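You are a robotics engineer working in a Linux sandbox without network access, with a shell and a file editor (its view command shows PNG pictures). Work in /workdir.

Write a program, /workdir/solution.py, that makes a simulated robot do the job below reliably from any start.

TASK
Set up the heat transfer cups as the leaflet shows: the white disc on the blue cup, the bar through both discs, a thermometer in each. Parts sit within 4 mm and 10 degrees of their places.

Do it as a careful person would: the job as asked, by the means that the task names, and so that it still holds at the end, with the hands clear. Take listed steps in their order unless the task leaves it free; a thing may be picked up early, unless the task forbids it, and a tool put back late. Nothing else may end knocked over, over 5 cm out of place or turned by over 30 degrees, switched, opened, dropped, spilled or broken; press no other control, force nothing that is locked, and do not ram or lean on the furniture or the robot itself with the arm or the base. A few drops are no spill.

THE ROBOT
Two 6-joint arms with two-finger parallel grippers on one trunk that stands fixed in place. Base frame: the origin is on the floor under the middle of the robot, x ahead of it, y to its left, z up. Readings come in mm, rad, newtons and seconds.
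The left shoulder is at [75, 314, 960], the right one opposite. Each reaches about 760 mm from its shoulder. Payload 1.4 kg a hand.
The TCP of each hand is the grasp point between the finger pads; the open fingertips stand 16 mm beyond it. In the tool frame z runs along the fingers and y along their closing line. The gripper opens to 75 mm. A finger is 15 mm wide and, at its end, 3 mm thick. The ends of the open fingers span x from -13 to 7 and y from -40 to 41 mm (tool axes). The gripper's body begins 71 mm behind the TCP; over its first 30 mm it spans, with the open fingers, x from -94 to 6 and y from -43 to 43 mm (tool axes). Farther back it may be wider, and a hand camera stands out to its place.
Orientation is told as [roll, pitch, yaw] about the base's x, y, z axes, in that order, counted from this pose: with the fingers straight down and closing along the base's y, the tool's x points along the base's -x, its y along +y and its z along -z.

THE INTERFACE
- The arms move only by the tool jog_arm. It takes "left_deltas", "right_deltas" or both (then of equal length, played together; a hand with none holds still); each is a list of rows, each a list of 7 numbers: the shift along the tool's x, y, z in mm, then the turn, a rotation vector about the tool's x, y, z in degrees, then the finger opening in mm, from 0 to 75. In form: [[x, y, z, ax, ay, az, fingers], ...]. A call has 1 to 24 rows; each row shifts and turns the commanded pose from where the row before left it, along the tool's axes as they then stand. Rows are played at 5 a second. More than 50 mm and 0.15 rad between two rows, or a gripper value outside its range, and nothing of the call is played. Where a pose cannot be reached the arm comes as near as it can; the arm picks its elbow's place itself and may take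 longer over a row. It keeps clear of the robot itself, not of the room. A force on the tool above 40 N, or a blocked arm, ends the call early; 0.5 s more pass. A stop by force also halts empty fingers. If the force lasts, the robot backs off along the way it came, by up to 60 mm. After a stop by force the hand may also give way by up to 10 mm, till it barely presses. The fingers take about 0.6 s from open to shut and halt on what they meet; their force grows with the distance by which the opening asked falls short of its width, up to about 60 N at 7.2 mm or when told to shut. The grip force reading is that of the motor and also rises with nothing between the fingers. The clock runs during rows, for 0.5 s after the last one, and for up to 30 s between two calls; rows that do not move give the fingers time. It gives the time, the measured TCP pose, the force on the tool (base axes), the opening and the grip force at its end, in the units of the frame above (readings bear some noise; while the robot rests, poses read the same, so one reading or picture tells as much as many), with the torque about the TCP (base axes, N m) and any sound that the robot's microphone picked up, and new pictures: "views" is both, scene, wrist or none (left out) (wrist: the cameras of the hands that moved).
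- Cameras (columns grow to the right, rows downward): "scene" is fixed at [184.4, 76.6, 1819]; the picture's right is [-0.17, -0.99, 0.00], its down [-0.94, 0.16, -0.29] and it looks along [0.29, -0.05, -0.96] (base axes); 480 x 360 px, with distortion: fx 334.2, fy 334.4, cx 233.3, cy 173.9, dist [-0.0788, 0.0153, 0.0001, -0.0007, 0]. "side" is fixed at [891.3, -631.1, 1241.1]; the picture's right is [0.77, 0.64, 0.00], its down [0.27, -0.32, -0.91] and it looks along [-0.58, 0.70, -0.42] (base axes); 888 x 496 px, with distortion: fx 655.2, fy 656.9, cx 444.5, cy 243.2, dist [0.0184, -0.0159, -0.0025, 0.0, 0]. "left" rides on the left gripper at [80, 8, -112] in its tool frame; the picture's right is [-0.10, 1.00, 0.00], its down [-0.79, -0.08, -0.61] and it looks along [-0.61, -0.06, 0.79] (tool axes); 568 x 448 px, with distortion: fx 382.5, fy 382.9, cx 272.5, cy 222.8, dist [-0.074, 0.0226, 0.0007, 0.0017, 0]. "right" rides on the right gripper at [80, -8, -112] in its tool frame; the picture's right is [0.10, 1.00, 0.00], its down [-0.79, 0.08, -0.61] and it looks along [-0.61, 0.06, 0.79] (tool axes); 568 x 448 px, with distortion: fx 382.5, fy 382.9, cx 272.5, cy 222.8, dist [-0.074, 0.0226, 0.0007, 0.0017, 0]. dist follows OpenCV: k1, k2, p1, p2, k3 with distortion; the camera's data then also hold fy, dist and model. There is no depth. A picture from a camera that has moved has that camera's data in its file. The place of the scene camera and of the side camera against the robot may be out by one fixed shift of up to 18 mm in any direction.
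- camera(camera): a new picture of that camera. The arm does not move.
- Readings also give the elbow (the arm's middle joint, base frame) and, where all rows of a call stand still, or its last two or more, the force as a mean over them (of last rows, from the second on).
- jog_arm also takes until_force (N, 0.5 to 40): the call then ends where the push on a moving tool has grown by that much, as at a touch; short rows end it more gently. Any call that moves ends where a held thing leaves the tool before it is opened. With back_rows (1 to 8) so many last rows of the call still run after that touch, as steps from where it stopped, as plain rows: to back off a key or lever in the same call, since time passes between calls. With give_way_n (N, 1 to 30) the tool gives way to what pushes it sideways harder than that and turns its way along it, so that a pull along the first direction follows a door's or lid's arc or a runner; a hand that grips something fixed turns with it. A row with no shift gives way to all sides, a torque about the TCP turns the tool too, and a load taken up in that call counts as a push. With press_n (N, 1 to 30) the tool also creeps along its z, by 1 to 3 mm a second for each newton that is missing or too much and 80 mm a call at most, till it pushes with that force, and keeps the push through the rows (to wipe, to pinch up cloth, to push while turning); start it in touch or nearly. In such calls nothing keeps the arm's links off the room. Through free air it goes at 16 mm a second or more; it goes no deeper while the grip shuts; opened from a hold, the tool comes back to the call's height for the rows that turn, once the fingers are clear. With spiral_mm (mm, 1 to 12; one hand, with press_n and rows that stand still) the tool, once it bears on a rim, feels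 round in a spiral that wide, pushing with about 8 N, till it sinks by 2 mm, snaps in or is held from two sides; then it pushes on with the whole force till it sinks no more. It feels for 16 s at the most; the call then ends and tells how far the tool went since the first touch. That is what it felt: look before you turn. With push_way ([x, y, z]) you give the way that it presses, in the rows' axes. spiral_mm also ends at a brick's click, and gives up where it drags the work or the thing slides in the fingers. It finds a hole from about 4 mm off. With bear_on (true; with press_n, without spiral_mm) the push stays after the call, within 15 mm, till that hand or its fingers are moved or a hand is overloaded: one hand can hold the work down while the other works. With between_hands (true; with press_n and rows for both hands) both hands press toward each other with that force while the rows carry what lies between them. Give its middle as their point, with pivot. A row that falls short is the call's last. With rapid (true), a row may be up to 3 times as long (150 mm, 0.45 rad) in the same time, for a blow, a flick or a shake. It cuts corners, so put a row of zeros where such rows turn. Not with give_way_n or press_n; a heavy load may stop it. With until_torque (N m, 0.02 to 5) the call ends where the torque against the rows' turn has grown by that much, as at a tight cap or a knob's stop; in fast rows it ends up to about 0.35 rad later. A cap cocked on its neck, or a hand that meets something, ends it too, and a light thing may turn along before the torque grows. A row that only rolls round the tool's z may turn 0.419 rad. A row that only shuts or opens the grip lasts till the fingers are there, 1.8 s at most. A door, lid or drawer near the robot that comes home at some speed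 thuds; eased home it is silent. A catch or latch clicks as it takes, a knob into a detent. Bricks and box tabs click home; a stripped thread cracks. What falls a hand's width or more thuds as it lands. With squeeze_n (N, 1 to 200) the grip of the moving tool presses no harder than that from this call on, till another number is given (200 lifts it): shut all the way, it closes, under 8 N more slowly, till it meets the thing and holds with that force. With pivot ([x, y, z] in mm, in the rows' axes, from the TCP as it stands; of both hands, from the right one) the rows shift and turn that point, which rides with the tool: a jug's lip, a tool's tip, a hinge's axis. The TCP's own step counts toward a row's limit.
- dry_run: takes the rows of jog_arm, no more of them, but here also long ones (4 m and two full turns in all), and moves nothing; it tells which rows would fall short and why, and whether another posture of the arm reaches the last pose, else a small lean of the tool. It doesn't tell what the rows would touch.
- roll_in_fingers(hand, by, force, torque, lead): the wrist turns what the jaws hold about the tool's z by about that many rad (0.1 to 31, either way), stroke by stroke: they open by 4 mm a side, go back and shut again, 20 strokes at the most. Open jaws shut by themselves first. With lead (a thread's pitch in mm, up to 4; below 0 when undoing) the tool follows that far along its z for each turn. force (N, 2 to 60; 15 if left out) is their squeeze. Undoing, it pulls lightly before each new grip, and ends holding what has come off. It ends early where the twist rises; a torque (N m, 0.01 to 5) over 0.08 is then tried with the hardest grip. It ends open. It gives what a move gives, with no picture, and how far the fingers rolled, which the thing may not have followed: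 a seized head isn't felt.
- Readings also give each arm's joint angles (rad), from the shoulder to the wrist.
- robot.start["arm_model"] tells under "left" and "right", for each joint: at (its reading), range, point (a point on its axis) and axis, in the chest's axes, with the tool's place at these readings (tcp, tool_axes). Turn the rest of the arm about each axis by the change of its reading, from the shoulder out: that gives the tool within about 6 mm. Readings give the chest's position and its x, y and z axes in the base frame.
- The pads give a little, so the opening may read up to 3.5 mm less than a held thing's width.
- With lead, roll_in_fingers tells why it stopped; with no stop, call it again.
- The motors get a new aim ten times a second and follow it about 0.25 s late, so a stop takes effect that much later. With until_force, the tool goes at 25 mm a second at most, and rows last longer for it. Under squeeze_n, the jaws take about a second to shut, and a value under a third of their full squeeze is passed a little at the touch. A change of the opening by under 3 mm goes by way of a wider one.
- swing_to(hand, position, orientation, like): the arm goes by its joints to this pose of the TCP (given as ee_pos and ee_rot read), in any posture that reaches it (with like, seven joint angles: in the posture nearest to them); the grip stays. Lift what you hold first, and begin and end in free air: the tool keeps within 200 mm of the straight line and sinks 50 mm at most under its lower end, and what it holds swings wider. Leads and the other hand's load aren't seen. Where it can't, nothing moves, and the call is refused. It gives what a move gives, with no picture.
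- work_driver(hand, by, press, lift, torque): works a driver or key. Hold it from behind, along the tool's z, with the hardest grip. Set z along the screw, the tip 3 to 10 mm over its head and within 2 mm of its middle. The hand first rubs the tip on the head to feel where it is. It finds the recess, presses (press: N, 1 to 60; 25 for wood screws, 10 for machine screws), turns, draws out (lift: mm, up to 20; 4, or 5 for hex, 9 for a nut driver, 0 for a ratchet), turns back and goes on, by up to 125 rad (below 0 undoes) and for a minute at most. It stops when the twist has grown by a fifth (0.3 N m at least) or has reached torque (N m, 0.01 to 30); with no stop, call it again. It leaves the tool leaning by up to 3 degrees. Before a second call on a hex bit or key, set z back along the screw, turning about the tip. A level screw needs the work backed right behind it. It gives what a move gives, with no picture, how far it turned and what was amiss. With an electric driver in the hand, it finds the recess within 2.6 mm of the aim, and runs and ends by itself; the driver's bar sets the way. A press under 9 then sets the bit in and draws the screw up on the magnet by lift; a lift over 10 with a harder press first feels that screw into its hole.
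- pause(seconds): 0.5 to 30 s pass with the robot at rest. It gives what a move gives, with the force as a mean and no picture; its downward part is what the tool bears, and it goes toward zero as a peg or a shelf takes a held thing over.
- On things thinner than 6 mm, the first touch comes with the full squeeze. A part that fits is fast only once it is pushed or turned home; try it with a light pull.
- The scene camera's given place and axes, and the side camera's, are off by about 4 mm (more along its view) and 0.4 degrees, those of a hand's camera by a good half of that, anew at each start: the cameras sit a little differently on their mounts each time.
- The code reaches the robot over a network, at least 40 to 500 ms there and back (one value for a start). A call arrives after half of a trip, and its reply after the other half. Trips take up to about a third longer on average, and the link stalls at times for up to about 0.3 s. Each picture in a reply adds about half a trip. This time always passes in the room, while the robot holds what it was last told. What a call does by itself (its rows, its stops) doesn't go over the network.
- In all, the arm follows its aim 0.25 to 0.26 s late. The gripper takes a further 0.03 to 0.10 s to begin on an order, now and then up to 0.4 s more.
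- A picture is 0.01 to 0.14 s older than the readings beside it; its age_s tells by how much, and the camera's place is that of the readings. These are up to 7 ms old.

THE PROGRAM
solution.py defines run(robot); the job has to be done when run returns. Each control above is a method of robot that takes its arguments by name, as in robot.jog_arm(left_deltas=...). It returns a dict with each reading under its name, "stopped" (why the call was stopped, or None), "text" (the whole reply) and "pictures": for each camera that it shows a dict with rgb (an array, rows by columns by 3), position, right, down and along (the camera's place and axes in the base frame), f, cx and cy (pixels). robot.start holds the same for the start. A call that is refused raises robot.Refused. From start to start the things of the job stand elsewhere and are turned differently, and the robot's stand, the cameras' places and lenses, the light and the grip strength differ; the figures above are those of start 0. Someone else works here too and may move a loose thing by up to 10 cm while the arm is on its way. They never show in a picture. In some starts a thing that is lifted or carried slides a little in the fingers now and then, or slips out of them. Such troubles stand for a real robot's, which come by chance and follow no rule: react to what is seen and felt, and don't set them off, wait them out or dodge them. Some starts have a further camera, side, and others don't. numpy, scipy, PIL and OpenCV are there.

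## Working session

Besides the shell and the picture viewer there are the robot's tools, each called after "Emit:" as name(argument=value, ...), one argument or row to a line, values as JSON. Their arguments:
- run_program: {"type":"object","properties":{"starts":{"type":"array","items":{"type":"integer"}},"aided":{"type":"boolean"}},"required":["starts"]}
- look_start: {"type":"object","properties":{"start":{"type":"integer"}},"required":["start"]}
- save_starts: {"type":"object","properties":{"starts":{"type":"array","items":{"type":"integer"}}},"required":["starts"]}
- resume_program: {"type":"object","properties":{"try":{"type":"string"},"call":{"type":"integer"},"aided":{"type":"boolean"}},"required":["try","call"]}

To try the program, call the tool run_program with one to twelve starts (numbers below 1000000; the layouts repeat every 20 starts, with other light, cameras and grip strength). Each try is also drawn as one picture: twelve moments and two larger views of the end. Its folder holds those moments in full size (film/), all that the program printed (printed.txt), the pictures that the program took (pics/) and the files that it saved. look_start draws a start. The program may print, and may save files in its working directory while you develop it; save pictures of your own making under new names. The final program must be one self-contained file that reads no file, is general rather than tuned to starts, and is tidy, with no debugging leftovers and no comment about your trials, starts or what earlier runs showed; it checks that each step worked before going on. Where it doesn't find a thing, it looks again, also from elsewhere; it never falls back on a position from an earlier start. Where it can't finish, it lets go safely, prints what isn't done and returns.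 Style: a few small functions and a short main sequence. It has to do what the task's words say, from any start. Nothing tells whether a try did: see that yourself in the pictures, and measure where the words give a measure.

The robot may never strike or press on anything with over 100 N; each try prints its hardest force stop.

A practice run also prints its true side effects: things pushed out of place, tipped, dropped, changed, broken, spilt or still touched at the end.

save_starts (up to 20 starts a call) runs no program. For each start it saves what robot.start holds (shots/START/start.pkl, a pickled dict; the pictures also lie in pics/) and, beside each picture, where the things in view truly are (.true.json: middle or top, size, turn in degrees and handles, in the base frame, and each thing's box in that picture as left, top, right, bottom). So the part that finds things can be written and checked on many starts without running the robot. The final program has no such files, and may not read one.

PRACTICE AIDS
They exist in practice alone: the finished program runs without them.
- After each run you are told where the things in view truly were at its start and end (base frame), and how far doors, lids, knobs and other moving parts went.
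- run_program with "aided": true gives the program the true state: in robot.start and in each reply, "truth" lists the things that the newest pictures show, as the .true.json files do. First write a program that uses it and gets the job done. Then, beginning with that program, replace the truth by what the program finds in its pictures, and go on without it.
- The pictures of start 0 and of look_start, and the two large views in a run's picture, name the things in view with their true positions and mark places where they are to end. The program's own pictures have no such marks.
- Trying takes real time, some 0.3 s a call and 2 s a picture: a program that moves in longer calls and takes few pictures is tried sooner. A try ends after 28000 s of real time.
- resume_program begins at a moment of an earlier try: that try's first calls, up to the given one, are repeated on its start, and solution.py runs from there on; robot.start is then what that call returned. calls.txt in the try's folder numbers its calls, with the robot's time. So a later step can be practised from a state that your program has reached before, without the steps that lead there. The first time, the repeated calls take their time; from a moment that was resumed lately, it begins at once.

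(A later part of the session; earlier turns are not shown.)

View /workdir/v/side0.png

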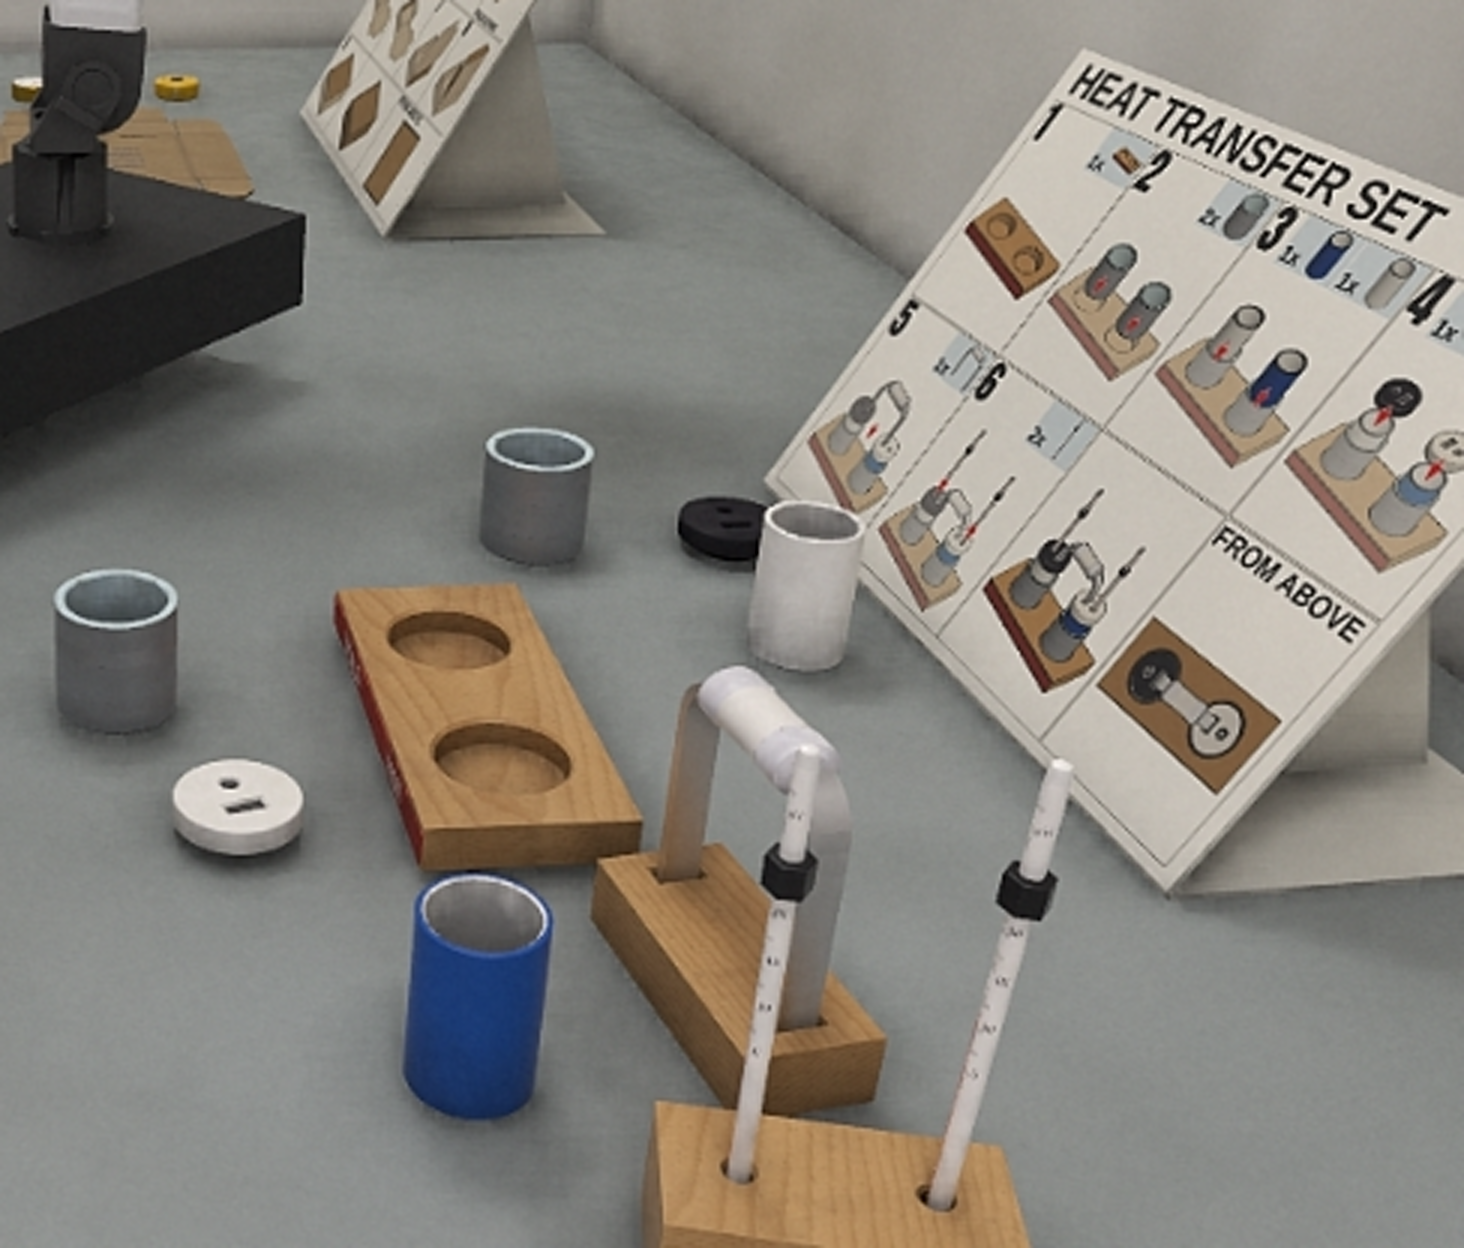

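View /workdir/v/scene0.png

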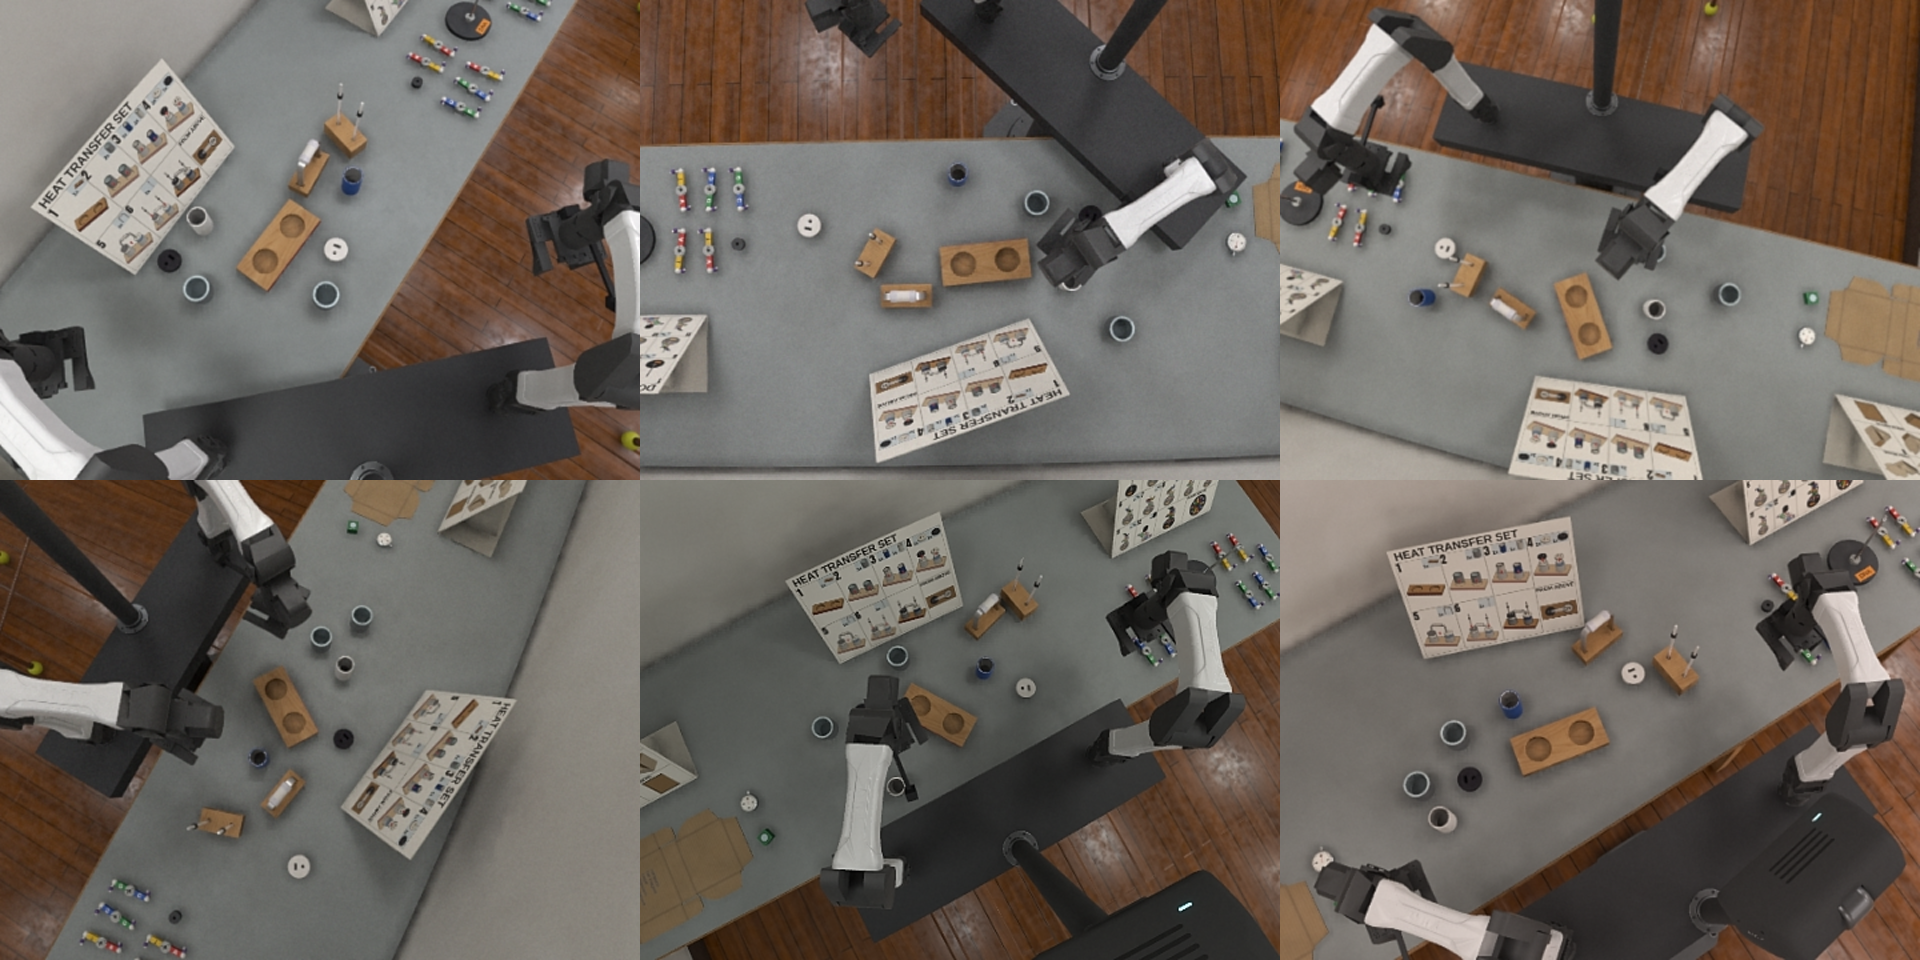

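View /workdir/v/scene6.png

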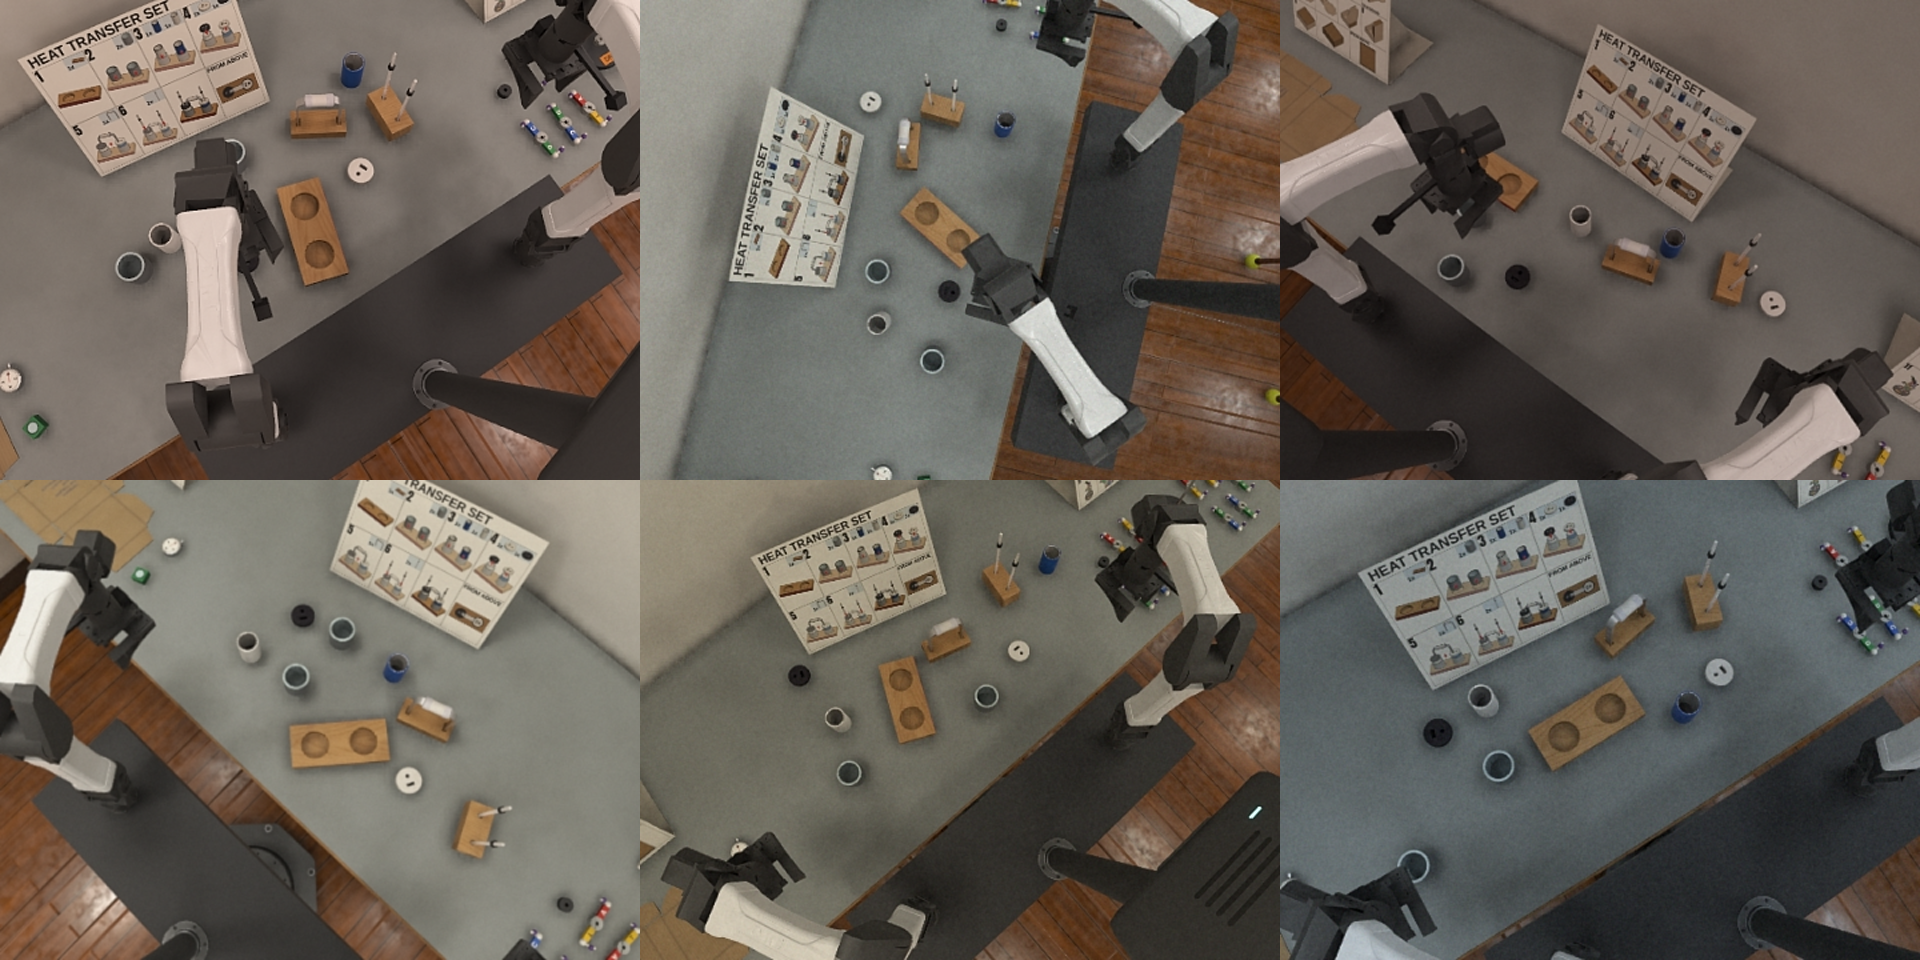

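View /workdir/v/scene12.png

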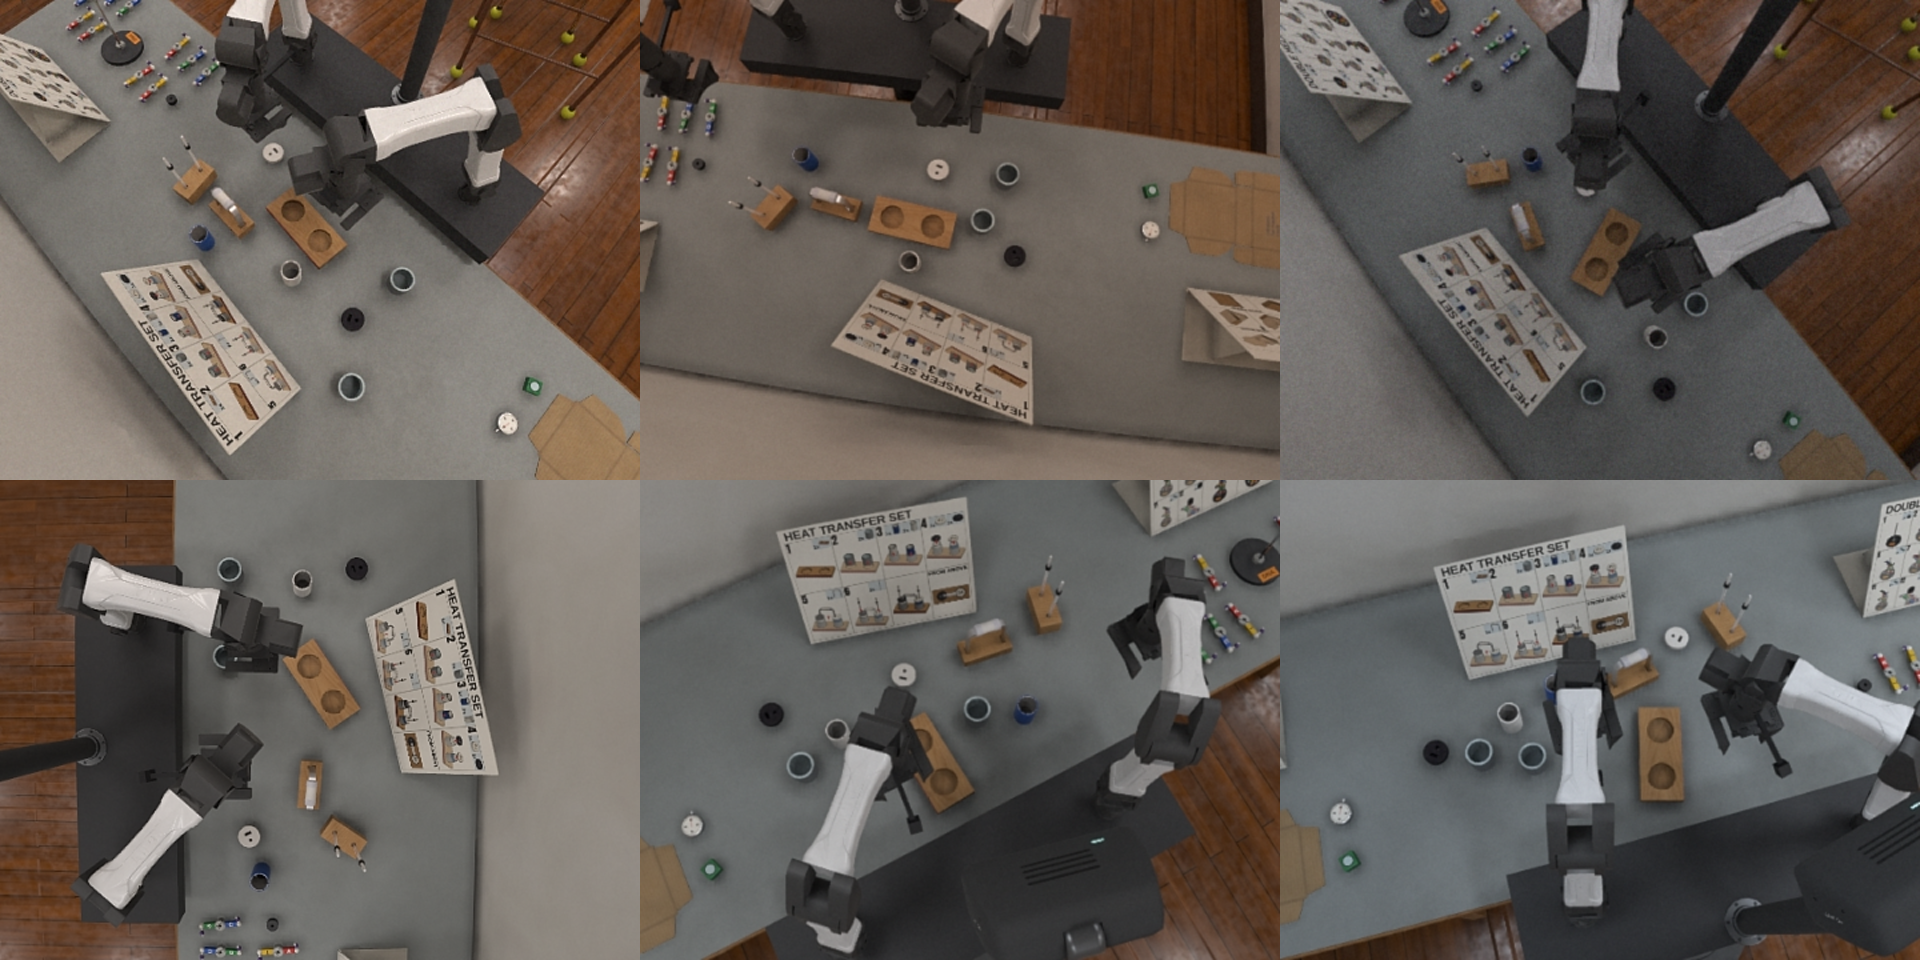

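```bash
cd /workdir; cat > tr.py <<'E'
import json,pickle,glob,numpy as np
def things(i):
    seen={}
    for f in sorted(glob.glob(f'shots/{i}/pics/*.true.json')):
        for t in json.load(open(f))['things']:
            seen[(t['name'],tuple(t['centre']))]=t
    return list(seen.values())
E
python3 -c "
from tr import *
for i in range(20):
    d=pickle.load(open(f'shots/{i}/start.pkl','rb'))
    s=d['pictures']['scene']
    print(i,'chest',d['chest position'],'scene',s['position'],s['f'],s['rgb'].shape[:2],'hand',d['pictures']['left']['f'],d['pictures']['left']['rgb'].shape[:2], 'side' in d['pictures'] and d['pictures']['side']['position'])
    print('   ',' | '.join(f\"{t['name'].replace('small ','').replace('short thermometer','th').replace('weighted cup ','')} {int(t['centre'][0])},{int(t['centre'][1])},{int(t['yaw'])}\" for t in sorted(things(i),key=lambda t:t['name'])), set(t['foot_top_z'][0] for t in things(i)))
print(set((t['name'],tuple(t['size'])) for i in range(20) for t in things(i)))
"
```

```text
0 chest [-0.1, 0.0, 959.9] scene [ 184.4   76.6 1819. ] 334.2 (360, 480) hand 382.5 (448, 568) [ 891.3 -631.1 1241.1]
    th 739,-136,-61 | th 794,-103,-61 | black disc 508,376,-45 | blue cup 625,-106,-58 | sleeve 351,14,-15 | sleeve 418,307,-140 | white cup 586,284,159 | white disc 462,-34,-31 | wrapped bar 680,-5,-37 | holder 501,102,-46 {740.0, 748.0}
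1 chest [-0.0, 0.1, 960.2] scene [ 601.5  107.3 2264.7] 456.4 (360, 480) hand 382.5 (448, 568) [1368.6 -962.8 1298.1]
    th 646,-100,-75 | th 707,-81,-75 | black disc 233,233,115 | blue cup 394,-79,102 | sleeve 311,111,-179 | sleeve 390,471,-122 | white cup 392,301,-88 | white disc 742,-260,29 | wrapped bar 697,39,-45 | holder 501,122,-40 {740.0, 748.0}
2 chest [-0.1, -0.0, 960.1] scene [ 475.2   92.8 1858.6] 293.2 (360, 480) hand 382.5 (448, 568) [  -7.8  846.  1081.8]
    drilled block 504,-252,-100 | green and blue rung 295,-540,-176 | green and blue rung 295,-615,-4 | red and yellow rung 450,-615,3 | red and yellow rung 295,-690,6 | th 473,-250,-100 | th 537,-258,-100 | black disc 565,308,145 | blue cup 596,-362,-160 | sleeve 319,239,-89 | sleeve 388,465,-148 | white cup 474,272,-155 | white disc 447,-345,89 | wrapped bar 564,-111,-110 | thumb nut 435,-540,-90 | holder 537,86,33 {740.0, 748.0}
3 chest [-0.1, -0.0, 960.0] scene [ 594.1 -179.6 1787.2] 278.6 (360, 480) hand 382.5 (448, 568) [  82.3 -805.6 1057.8]
    bar stand 537,-223,-102 | drilled block 427,-366,-74 | th 399,-377,-74 | th 459,-357,-74 | black disc 617,-14,68 | blue cup 437,-170,67 | sleeve 430,213,-70 | sleeve 505,326,34 | white cup 529,163,91 | white disc 663,-373,-152 | wrapped bar 537,-223,-102 | holder 428,-7,145 {740.0, 748.0}
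4 chest [0.1, 0.1, 960.0] scene [ 219.2   65.6 1820.3] 279.2 (360, 480) hand 382.5 (448, 568) [ 146.6  806.9 1141.8]
    drilled block 569,-367,-81 | green and blue rung 245,-640,-176 | green and blue rung 245,-715,-4 | red and yellow rung 400,-715,3 | red and yellow rung 245,-790,6 | th 539,-374,-81 | th 602,-361,-81 | black disc 478,212,-2 | blue cup 424,-163,-55 | sleeve 572,45,31 | sleeve 486,326,-92 | white cup 242,213,-57 | white disc 319,-247,-112 | wrapped bar 564,-244,-72 | thumb nut 385,-640,-90 | holder 372,24,-147 {740.0, 748.0}
5 chest [-0.2, -0.1, 960.0] scene [  71.8  217.8 2163.5] 456.4 (360, 480) hand 382.5 (448, 568) [ 362.8  918.1 1303.9]
    drilled block 461,-275,-85 | green and blue rung 345,-590,-176 | green and blue rung 345,-665,-4 | loupe 390,670,-70 | red and yellow rung 345,-740,6 | th 430,-280,-85 | th 494,-272,-85 | black disc 491,293,68 | blue cup 591,119,-134 | sleeve 596,270,124 | sleeve 532,400,160 | white cup 433,389,119 | white disc 511,-182,-6 | wrapped bar 634,-153,-81 | thumb nut 485,-590,-90 | holder 457,64,80 {740.0, 748.0}
6 chest [-0.0, 0.1, 959.9] scene [ 149.2  160.  1770.5] 366.1 (360, 480) hand 382.5 (448, 568) [ 369.9  848.  1192. ]
    drilled block 478,-268,-94 | green and blue rung 245,-540,-176 | green and blue rung 245,-615,-4 | red and yellow rung 400,-615,3 | red and yellow rung 245,-690,6 | th 447,-268,-94 | th 511,-270,-94 | black disc 360,180,156 | blue cup 605,-249,-98 | sleeve 568,88,152 | sleeve 463,387,161 | white cup 482,300,23 | white disc 397,-137,-68 | wrapped bar 542,-117,-119 | thumb nut 385,-540,-90 | holder 339,27,-15 {740.0, 748.0}
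7 chest [0.0, 0.0, 959.8] scene [ 399.9   53.  1815.9] 304.5 (360, 480) hand 382.5 (448, 568) [ 111.   743.3 1100.6]
    drilled block 534,-349,-93 | green and blue rung 295,-640,-176 | green and blue rung 295,-715,-4 | red and yellow rung 450,-715,3 | red and yellow rung 295,-790,6 | th 503,-350,-93 | th 567,-351,-93 | black disc 398,121,-5 | blue cup 363,-344,161 | sleeve 587,114,14 | sleeve 397,297,-120 | white cup 552,240,51 | white disc 733,-327,-106 | wrapped bar 599,-229,-80 | thumb nut 435,-640,-90 | holder 456,-38,152 {740.0, 748.0}
8 chest [0.2, 0.0, 960.1] scene [ 131.9 -205.9 1787.2] 353.5 (360, 480) hand 382.5 (448, 568) [ -84.   765.7 1153.5]
    green and blue rung 245,-590,-176 | green and blue rung 245,-665,-4 | red and yellow rung 400,-665,3 | red and yellow rung 245,-740,6 | red and yellow rung 400,-740,174 | th 554,-297,-74 | th 615,-276,-74 | black disc 308,123,178 | blue cup 574,-129,-88 | sleeve 231,246,114 | sleeve 369,309,-18 | white cup 498,77,-46 | white disc 590,-395,-130 | wrapped bar 483,-76,-75 | thumb nut 385,-590,-90 | holder 485,343,-90 {740.0, 748.0}
9 chest [-0.0, 0.1, 960.0] scene [ 265.4  -34.7 1862.5] 373.0 (360, 480) hand 382.5 (448, 568) [  55.9  851.2 1081.2]
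    drilled block 521,-285,-68 | green and blue rung 395,-540,-176 | green and blue rung 395,-615,-4 | loupe 440,720,-70 | red and yellow rung 395,-690,6 | th 493,-300,-68 | th 552,-273,-68 | black disc 638,340,-127 | blue cup 681,82,-1 | sleeve 661,233,178 | sleeve 502,232,-36 | white cup 484,367,111 | white disc 507,-111,-117 | wrapped bar 640,-49,-73 | thumb nut 535,-540,-90 | holder 463,60,137 {740.0, 748.0}
10 chest [0.1, 0.0, 960.0] scene [ 168.4  122.  1844.6] 323.1 (360, 480) hand 382.5 (448, 568) [ 619.3  834.7 1276.5]
    drilled block 571,-401,-100 | green and blue rung 295,-690,-176 | green and blue rung 295,-765,-4 | loupe 340,570,-70 | th 540,-399,-100 | th 603,-407,-100 | black disc 725,191,-113 | blue cup 534,-554,7 | sleeve 346,-143,-14 | sleeve 418,242,76 | white cup 547,183,7 | white disc 391,-306,-1 | wrapped bar 535,-168,-105 | stopwatch 454,574,-105 | thumb nut 435,-690,-90 | holder 484,12,-24 {740.0, 748.0}
11 chest [0.1, 0.1, 960.0] scene [ 199.3  186.2 1864.6] 426.7 (360, 480) hand 382.5 (448, 568) [ 813.5 -752.  1270.1]
    green and blue rung 295,-540,-176 | green and blue rung 295,-615,-4 | loupe 340,720,-70 | red and yellow rung 450,-615,3 | red and yellow rung 295,-690,6 | th 498,-276,-111 | th 559,-297,-111 | black disc 575,329,74 | blue cup 351,-121,3 | sleeve 442,254,10 | sleeve 361,483,32 | white cup 575,217,-174 | white disc 381,-229,-86 | wrapped bar 564,-112,-79 | thumb nut 435,-540,-90 | holder 433,61,90 {740.0, 748.0}
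12 chest [-0.2, 0.0, 960.0] scene [ 629.2  299.6 1760.2] 302.2 (360, 480) hand 382.5 (448, 568) [ 220.1  930.  1195.6]
    bar stand 505,-121,-91 | drilled block 512,-264,-81 | th 481,-272,-81 | th 544,-260,-81 | black disc 478,297,-65 | blue cup 604,-119,-176 | sleeve 328,318,38 | sleeve 597,399,61 | white cup 507,111,47 | white disc 295,-182,174 | wrapped bar 505,-121,-91 | holder 387,42,85 {740.0, 748.0}
13 chest [0.0, 0.1, 959.8] scene [ 709.   193.4 1813.2] 305.1 (360, 480) hand 382.5 (448, 568) [ 196.1  872.4 1170.2]
    drilled block 531,-291,-122 | green and blue rung 295,-540,-176 | green and blue rung 295,-615,-4 | red and yellow rung 450,-615,3 | red and yellow rung 295,-690,6 | th 503,-278,-122 | th 559,-309,-122 | black disc 571,363,20 | blue cup 390,-228,47 | sleeve 496,264,7 | sleeve 364,314,-179 | white cup 626,95,55 | white disc 365,129,167 | wrapped bar 500,-126,-99 | thumb nut 435,-540,-90 | holder 518,82,-95 {740.0, 748.0}
14 chest [0.1, 0.1, 959.9] scene [ 487.3  177.9 1809.8] 301.3 (360, 480) hand 382.5 (448, 568) [ 101.6  911.6 1250.7]
    bar stand 518,-68,-107 | drilled block 513,-248,-120 | heat transfer leaflet 696,76,-88 | th 485,-236,-120 | th 542,-265,-120 | black disc 500,491,176 | blue cup 396,-202,102 | sleeve 642,372,149 | sleeve 302,368,171 | white cup 434,367,166 | white disc 323,-56,29 | wrapped bar 518,-68,-107 | holder 392,119,22 {740.0, 748.0}
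15 chest [0.1, 0.0, 960.1] scene [ 453.4  100.3 1889.9] 328.0 (360, 480) hand 382.5 (448, 568) [ 367.1 -885.1 1141.4]
    bar stand 485,-108,-95 | drilled block 573,-245,-124 | th 546,-230,-124 | th 600,-264,-124 | black disc 608,458,-167 | blue cup 356,-345,-163 | sleeve 271,221,28 | sleeve 282,440,-129 | white cup 465,410,-82 | white disc 326,-246,113 | wrapped bar 485,-108,-95 | holder 515,154,124 {740.0, 748.0}
16 chest [-0.0, -0.1, 959.8] scene [  31.6   82.2 2112.4] 456.4 (360, 480) hand 382.5 (448, 568) [ 229.2  740.7 1254.1]
    bar stand 529,-267,-98 | drilled block 549,-445,-103 | green and blue rung 295,-740,-176 | green and blue rung 295,-815,-4 | th 518,-441,-103 | th 581,-453,-103 | black disc 611,263,90 | blue cup 337,-270,-135 | sleeve 386,-167,172 | sleeve 451,245,-90 | white cup 484,138,131 | white disc 555,-60,141 | wrapped bar 529,-267,-98 | thumb nut 435,-740,-90 | holder 333,-21,-176 {740.0, 748.0}
17 chest [-0.1, -0.0, 960.1] scene [   6.5  313.4 2102.9] 456.4 (360, 480) hand 382.5 (448, 568) [ 145.7 -668.3 1080.4]
    bar stand 548,57,-78 | drilled block 621,-203,-75 | heat transfer leaflet 745,223,-90 | th 592,-213,-75 | th 653,-195,-75 | black disc 486,541,143 | blue cup 557,239,-29 | sleeve 407,327,64 | sleeve 447,440,11 | white cup 514,356,0 | white disc 623,-83,-131 | wrapped bar 548,57,-78 | holder 350,44,-15 {740.0, 748.0}
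18 chest [0.0, 0.0, 960.1] scene [-126.  -123.4 2143.4] 456.4 (360, 480) hand 382.5 (448, 568) [ 465.4  950.  1171.2]
    drilled block 535,-311,-113 | green and blue rung 245,-590,-176 | green and blue rung 245,-665,-4 | red and yellow rung 400,-665,3 | red and yellow rung 245,-740,6 | th 505,-302,-113 | th 565,-325,-113 | black disc 539,445,-106 | blue cup 354,-152,95 | sleeve 534,194,-177 | sleeve 244,250,71 | white cup 375,219,-141 | white disc 520,33,178 | wrapped bar 548,-147,-81 | thumb nut 385,-590,-90 | holder 372,40,-109 {740.0, 748.0}
19 chest [0.0, 0.1, 960.0] scene [ 282.6  201.5 1840.1] 333.1 (360, 480) hand 382.5 (448, 568) [ 462.  -886.9 1249.2]
    drilled block 577,-341,-120 | green and blue rung 345,-590,-176 | green and blue rung 345,-665,-4 | red and yellow rung 345,-740,6 | red and yellow rung 500,-665,3 | th 549,-329,-120 | th 606,-358,-120 | black disc 545,331,124 | blue cup 603,-55,0 | sleeve 443,441,44 | sleeve 530,180,47 | white cup 635,252,69 | white disc 318,-208,153 | wrapped bar 483,-183,-55 | thumb nut 485,-590,-90 | holder 421,-4,20 {740.0, 748.0}
{('bar stand', (124.0, 56.0, 30.0)), ('thumb nut', (32.0, 32.0, 19.0)), ('red and yellow rung', (115.0, 44.0, 25.0)), ('weighted cup holder', (220.0, 96.0, 24.0)), ('small sleeve', (60.0, 60.0, 60.0)), ('loupe', (34.0, 34.0, 22.0)), ('small blue cup', (49.0, 49.0, 75.0)), ('short thermometer', (13.0, 15.0, 200.0)), ('green and blue rung', (115.0, 44.0, 25.0)), ('drilled block', (56.0, 110.0, 45.0)), ('heat transfer leaflet', (420.0, 193.0, 265.0)), ('small white disc', (58.0, 58.0, 19.0)), ('small wrapped bar', (97.0, 27.0, 129.0)), ('small black disc', (58.0, 58.0, 19.0)), ('stopwatch', (50.0, 59.0, 17.0)), ('small white cup', (49.0, 49.0, 75.0))}
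```

Emit:
look_start(
  start=5,
)

```text
time: 0.0
left_ee_pos: [235.6, 496.1, 995.4]
left_ee_rot: [0.003, 0.009, 0.009]
left_contact_force: [0.1, 0.0, 0.1]
left_moment: [0.0, 0.01, -0.01]
left_opening: 74.9
left_gripper_force: 0.0
left_joint angles: [-0.726, 0.089, 0.0, 1.672, 1.382, 1.58, -0.716]
left_elbow: [93.2, 329.0, 1223.0]
right_ee_pos: [286.4, -427.1, 996.4]
right_ee_rot: [0.0, 0.007, -0.009]
right_contact_force: [0.7, -0.1, 0.0]
right_moment: [0.02, -0.01, -0.02]
right_opening: 74.9
right_gripper_force: 0.1
right_joint angles: [-0.44, 0.108, 0.0, 1.648, 1.393, 1.573, -0.431]
right_elbow: [104.0, -321.0, 1222.0]
chest position: [-0.2, -0.1, 960.0]
chest axes: [[1.0, 0.0, 0.0], [0.0, 1.0, 0.0], [0.0, 0.0, 1.0]]
pictures: runs/002_start5/pics/000_scene.png, runs/002_start5/pics/000_right.png, runs/002_start5/pics/000_left.png, runs/002_start5/pics/000_side.png
```

View /workdir/runs/002_start5/pics/000_side.png

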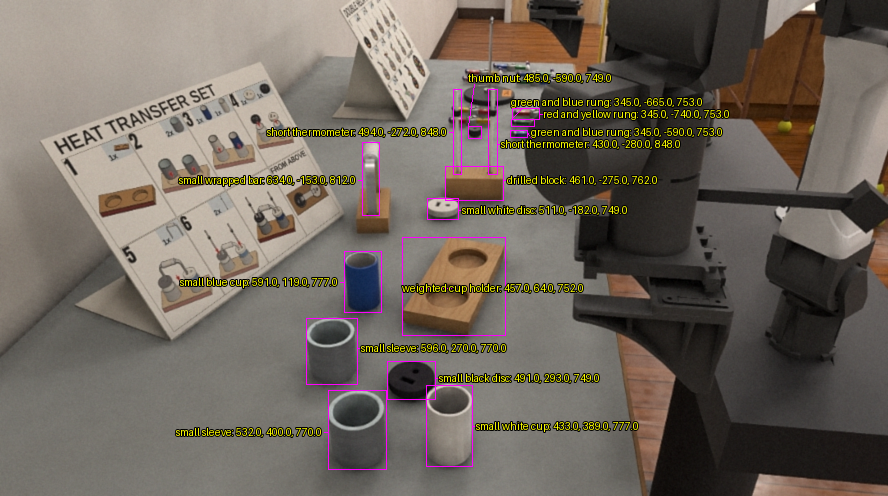

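```bash
cd /workdir; python3 -c "
import cv2,numpy as np
ims=[cv2.imread(f'shots/{i}/pics/000_side.png') for i in (3,8,15,17)]
print([i.shape for i in ims])
cv2.imwrite('v/a.png',np.vstack([np.hstack(ims[:2]),np.hstack(ims[2:])]))
"
python3 -c "
from tr import *
for i in range(20):
  for t in things(i):
    if t['name'] in('heat transfer leaflet',): print(i,t)
"; ls runs runs/*
```

```text
[(496, 888, 3), (496, 888, 3), (496, 888, 3), (496, 888, 3)]
14 {'name': 'heat transfer leaflet', 'centre': [696.0, 76.0, 873.0], 'size': [420.0, 193.0, 265.0], 'yaw': -88.0, 'tilt': 0, 'foot_top_z': [740.0, 1005.0], 'box': [143, 35, 397, 308]}
17 {'name': 'heat transfer leaflet', 'centre': [745.0, 223.0, 873.0], 'size': [420.0, 193.0, 265.0], 'yaw': -90.0, 'tilt': 0, 'foot_top_z': [740.0, 1005.0], 'box': [445, 115, 683, 340]}
runs:
002_start5

runs/002_start5:
pics
```

View /workdir/v/a.png

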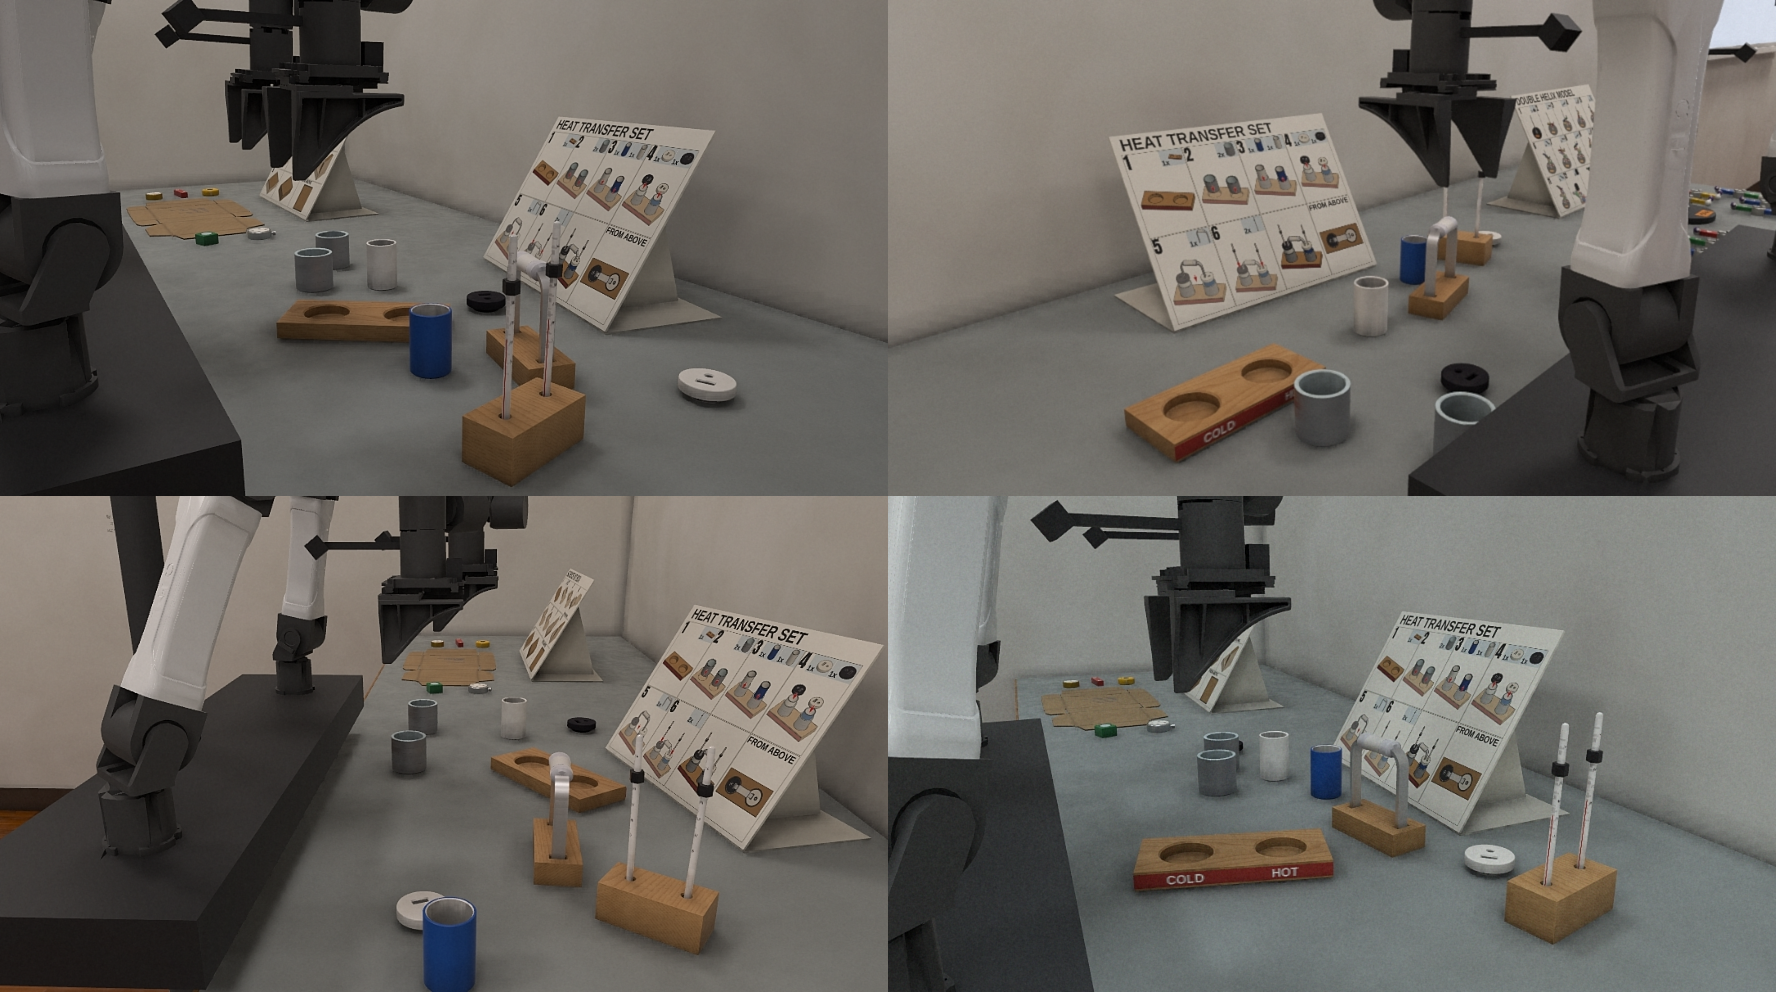

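```bash
cd /workdir; cat > kin.py <<'E'
import numpy as np
from scipy.spatial.transform import Rotation as Rot
def rot(v): return Rot.from_rotvec(v).as_matrix()
def rv(R): return Rot.from_matrix(R).as_rotvec()
def pose(R=None,p=(0,0,0)):
    T=np.eye(4)
    if R is not None: T[:3,:3]=R
    T[:3,3]=p
    return T
DOWN=np.diag([-1.,1,-1])
def rpy(r): return Rot.from_euler('xyz',r).as_matrix()@DOWN
def aim(yaw,pitch): return rot([0,0,yaw])@rot([0,-pitch,0])@DOWN
class Kin:
    def __init__(s,start,side):
        m=start['arm_model'][side]; use=[0,1,3,4,5,6]
        C=np.array(start['chest axes']).T; c=np.array(start['chest position'])
        s.at=np.array(m['at'])[use]; s.lim=np.array(m['range'])[use]
        s.pt=np.array(m['point'])[use]@C.T+c; a=np.array(m['axis'])[use]@C.T; s.ax=a/np.linalg.norm(a,axis=1)[:,None]
        R=C@np.array(m['tool_axes']).T; u,_,v=np.linalg.svd(R)
        s.T0=pose(u@v,C@np.array(m['tcp'])+c)
    def fk(s,q,full=False):
        T=np.eye(4); P=[];A=[]
        for p,a,d in zip(s.pt,s.ax,q-s.at):
            P.append(T[:3,:3]@p+T[:3,3]);A.append(T[:3,:3]@a)
            R=rot(a*d); T=T@pose(R,p-R@p)
        T=T@s.T0
        return (T,np.array(P),np.array(A)) if full else T
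    def ik(s,G,q=None):
        q=(s.at if q is None else q).copy()
        for i in range(60):
            T,P,A=s.fk(q,True)
            e=np.r_[G[:3,3]-T[:3,3],200*rv(G[:3,:3]@T[:3,:3].T)]
            if np.linalg.norm(e)<.05: return q
            J=np.r_[np.cross(A,T[:3,3]-P).T,200*A.T]
            d=np.linalg.solve(J.T@J+25*np.eye(6),J.T@e)
            q=np.clip(q+d*min(1,.5/np.abs(d).max()),s.lim[:,0],s.lim[:,1])
        return None
E
python3 -c "
from kin import *
from tr import *
np.set_printoptions(precision=2,suppress=True,linewidth=150)
for i in (0,5,8):
  d=pickle.load(open(f'shots/{i}/start.pkl','rb'))
  for side in('left','right'):
    k=Kin(d,side)
    T,P,A=k.fk(np.array([0,0,np.pi/2,0,np.pi/2,0]),True)
    print(side,T[:3].ravel(),P.ravel(),A.ravel(),sep='\n')
    print(k.fk(k.at)[:3,3]-d[side+'_ee_pos'],np.degrees(rv(k.fk(k.at)[:3,:3]@rpy(d[side+'_ee_rot']).T)))
    p=d['pictures'][side]; T=pose(rpy(d[side+'_ee_rot']),d[side+'_ee_pos']); Cm=pose(np.array([p['right'],p['down'],p['along']]).T,p['position'])
    print('cam',(np.linalg.inv(T)@Cm)[:3].round(3).ravel().tolist(),p['cx'],p['cy'],p['fy'],p['dist'].tolist())
"

```

```text
left
[  -0.      0.      1.    565.22   -0.      1.     -0.    299.9    -1.     -0.     -0.   1239.82]
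[  59.96  299.99  919.     79.99  300.    959.9    79.96  299.98 1223.86  324.94  299.9  1283.84  398.92  299.91 1323.42  434.24  299.91 1283.9 ]
[ 0.  0. -1.  0.  1.  0.  0.  1. -0.  0.  1. -0.  0. -0.  1. -1.  0.  0.]
[-0.1   0.05 -0.1 ] [ 0.06 -0.04 -0.01]
cam [-0.098, -0.787, -0.609, 80.238, 0.995, -0.077, -0.06, 7.782, 0.0, -0.612, 0.791, -111.862] 272.5 222.8 382.9 [-0.074, 0.0226, 0.0007, 0.0017, 0.0]
right
[   0.      0.      1.    565.13    0.      1.     -0.   -300.08   -1.      0.      0.   1240.04]
[  59.84 -300.01  919.     79.81 -300.05  959.9    79.84 -299.95 1223.92  324.81 -300.01 1283.97  398.85 -300.1  1323.47  434.13 -300.08 1284.01]
[ 0.  0.  1.  0.  1.  0.  0.  1. -0.  0.  1. -0.  0. -0. -1.  1. -0.  0.]
[-0.18  0.14 -0.3 ] [ 0.    0.04 -0.02]
cam [0.097, -0.788, -0.608, 80.043, 0.995, 0.078, 0.058, -7.359, 0.002, -0.611, 0.792, -111.12] 272.5 222.8 382.9 [-0.074, 0.0226, 0.0007, 0.0017, 0.0]
left
[  -0.     -0.      1.    565.12   -0.      1.      0.    299.87   -1.     -0.     -0.   1239.97]
[  59.8   299.9   919.1    79.85  299.9   960.     79.81  299.89 1223.95  324.83  299.91 1283.97  398.78  299.91 1323.43  434.14  299.85 1283.95]
[ 0.  0. -1.  0.  1.  0.  0.  1.  0.  0.  1.  0. -0.  0.  1. -1. -0.  0.]
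[-0.3 -0.1 -0.1] [ 0.06 -0.02  0.03]
cam [-0.096, -0.787, -0.61, 80.64, 0.995, -0.076, -0.059, 8.152, 0.001, -0.613, 0.79, -111.555] 272.5 222.8 382.9 [-0.074, 0.0226, 0.0007, 0.0017, 0.0]
right
[   0.     -0.      1.    565.15    0.      1.      0.   -300.09   -1.      0.      0.   1240.03]
[  59.8  -300.1   919.1    79.8  -300.09  960.     79.78 -300.08 1224.04  324.84 -300.04 1284.01  398.77 -300.04 1323.51  434.14 -300.06 1284.02]
[ 0.  0.  1. -0.  1.  0. -0.  1. -0. -0.  1.  0.  0.  0. -1.  1.  0.  0.]
[-0.3 -0.1  0.1] [ 0.04 -0.01  0.06]
cam [0.099, -0.787, -0.609, 80.417, 0.995, 0.079, 0.06, -7.517, 0.001, -0.612, 0.791, -111.34] 272.5 222.8 382.9 [-0.074, 0.0226, 0.0007, 0.0017, 0.0]
left
[  -0.     -0.      1.    565.46    0.      1.      0.    299.99   -1.      0.     -0.   1240.09]
[  60.2   300.    919.2    80.26  299.96  960.1    80.19  299.97 1224.14  325.2   299.98 1284.04  399.21  299.93 1323.54  434.5   299.92 1284.02]
[ 0.  0. -1.  0.  1.  0.  0.  1. -0.  0.  1. -0.  0. -0.  1. -1.  0.  0.]
[0.3 0.  0. ] [ 0.03 -0.04  0.01]
cam [-0.097, -0.787, -0.609, 80.444, 0.995, -0.077, -0.059, 8.214, -0.001, -0.612, 0.791, -111.526] 272.5 222.8 382.9 [-0.074, 0.0226, 0.0007, 0.0017, 0.0]
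right
[   0.      0.      1.    565.38    0.      1.     -0.   -300.     -1.      0.      0.   1240.14]
[  60.2  -300.    919.2    80.19 -300.    960.1    80.21 -299.94 1224.08  325.15 -300.05 1284.09  399.13 -299.96 1323.64  434.36 -300.02 1284.17]
[ 0.  0.  1.  0.  1.  0.  0.  1.  0.  0.  1.  0.  0.  0. -1.  1. -0.  0.]
[0.2 0.  0.1] [-0.04  0.06 -0.01]
cam [0.098, -0.788, -0.608, 80.43, 0.995, 0.078, 0.059, -7.286, 0.0, -0.611, 0.792, -111.049] 272.5 222.8 382.9 [-0.074, 0.0226, 0.0007, 0.0017, 0.0]
```

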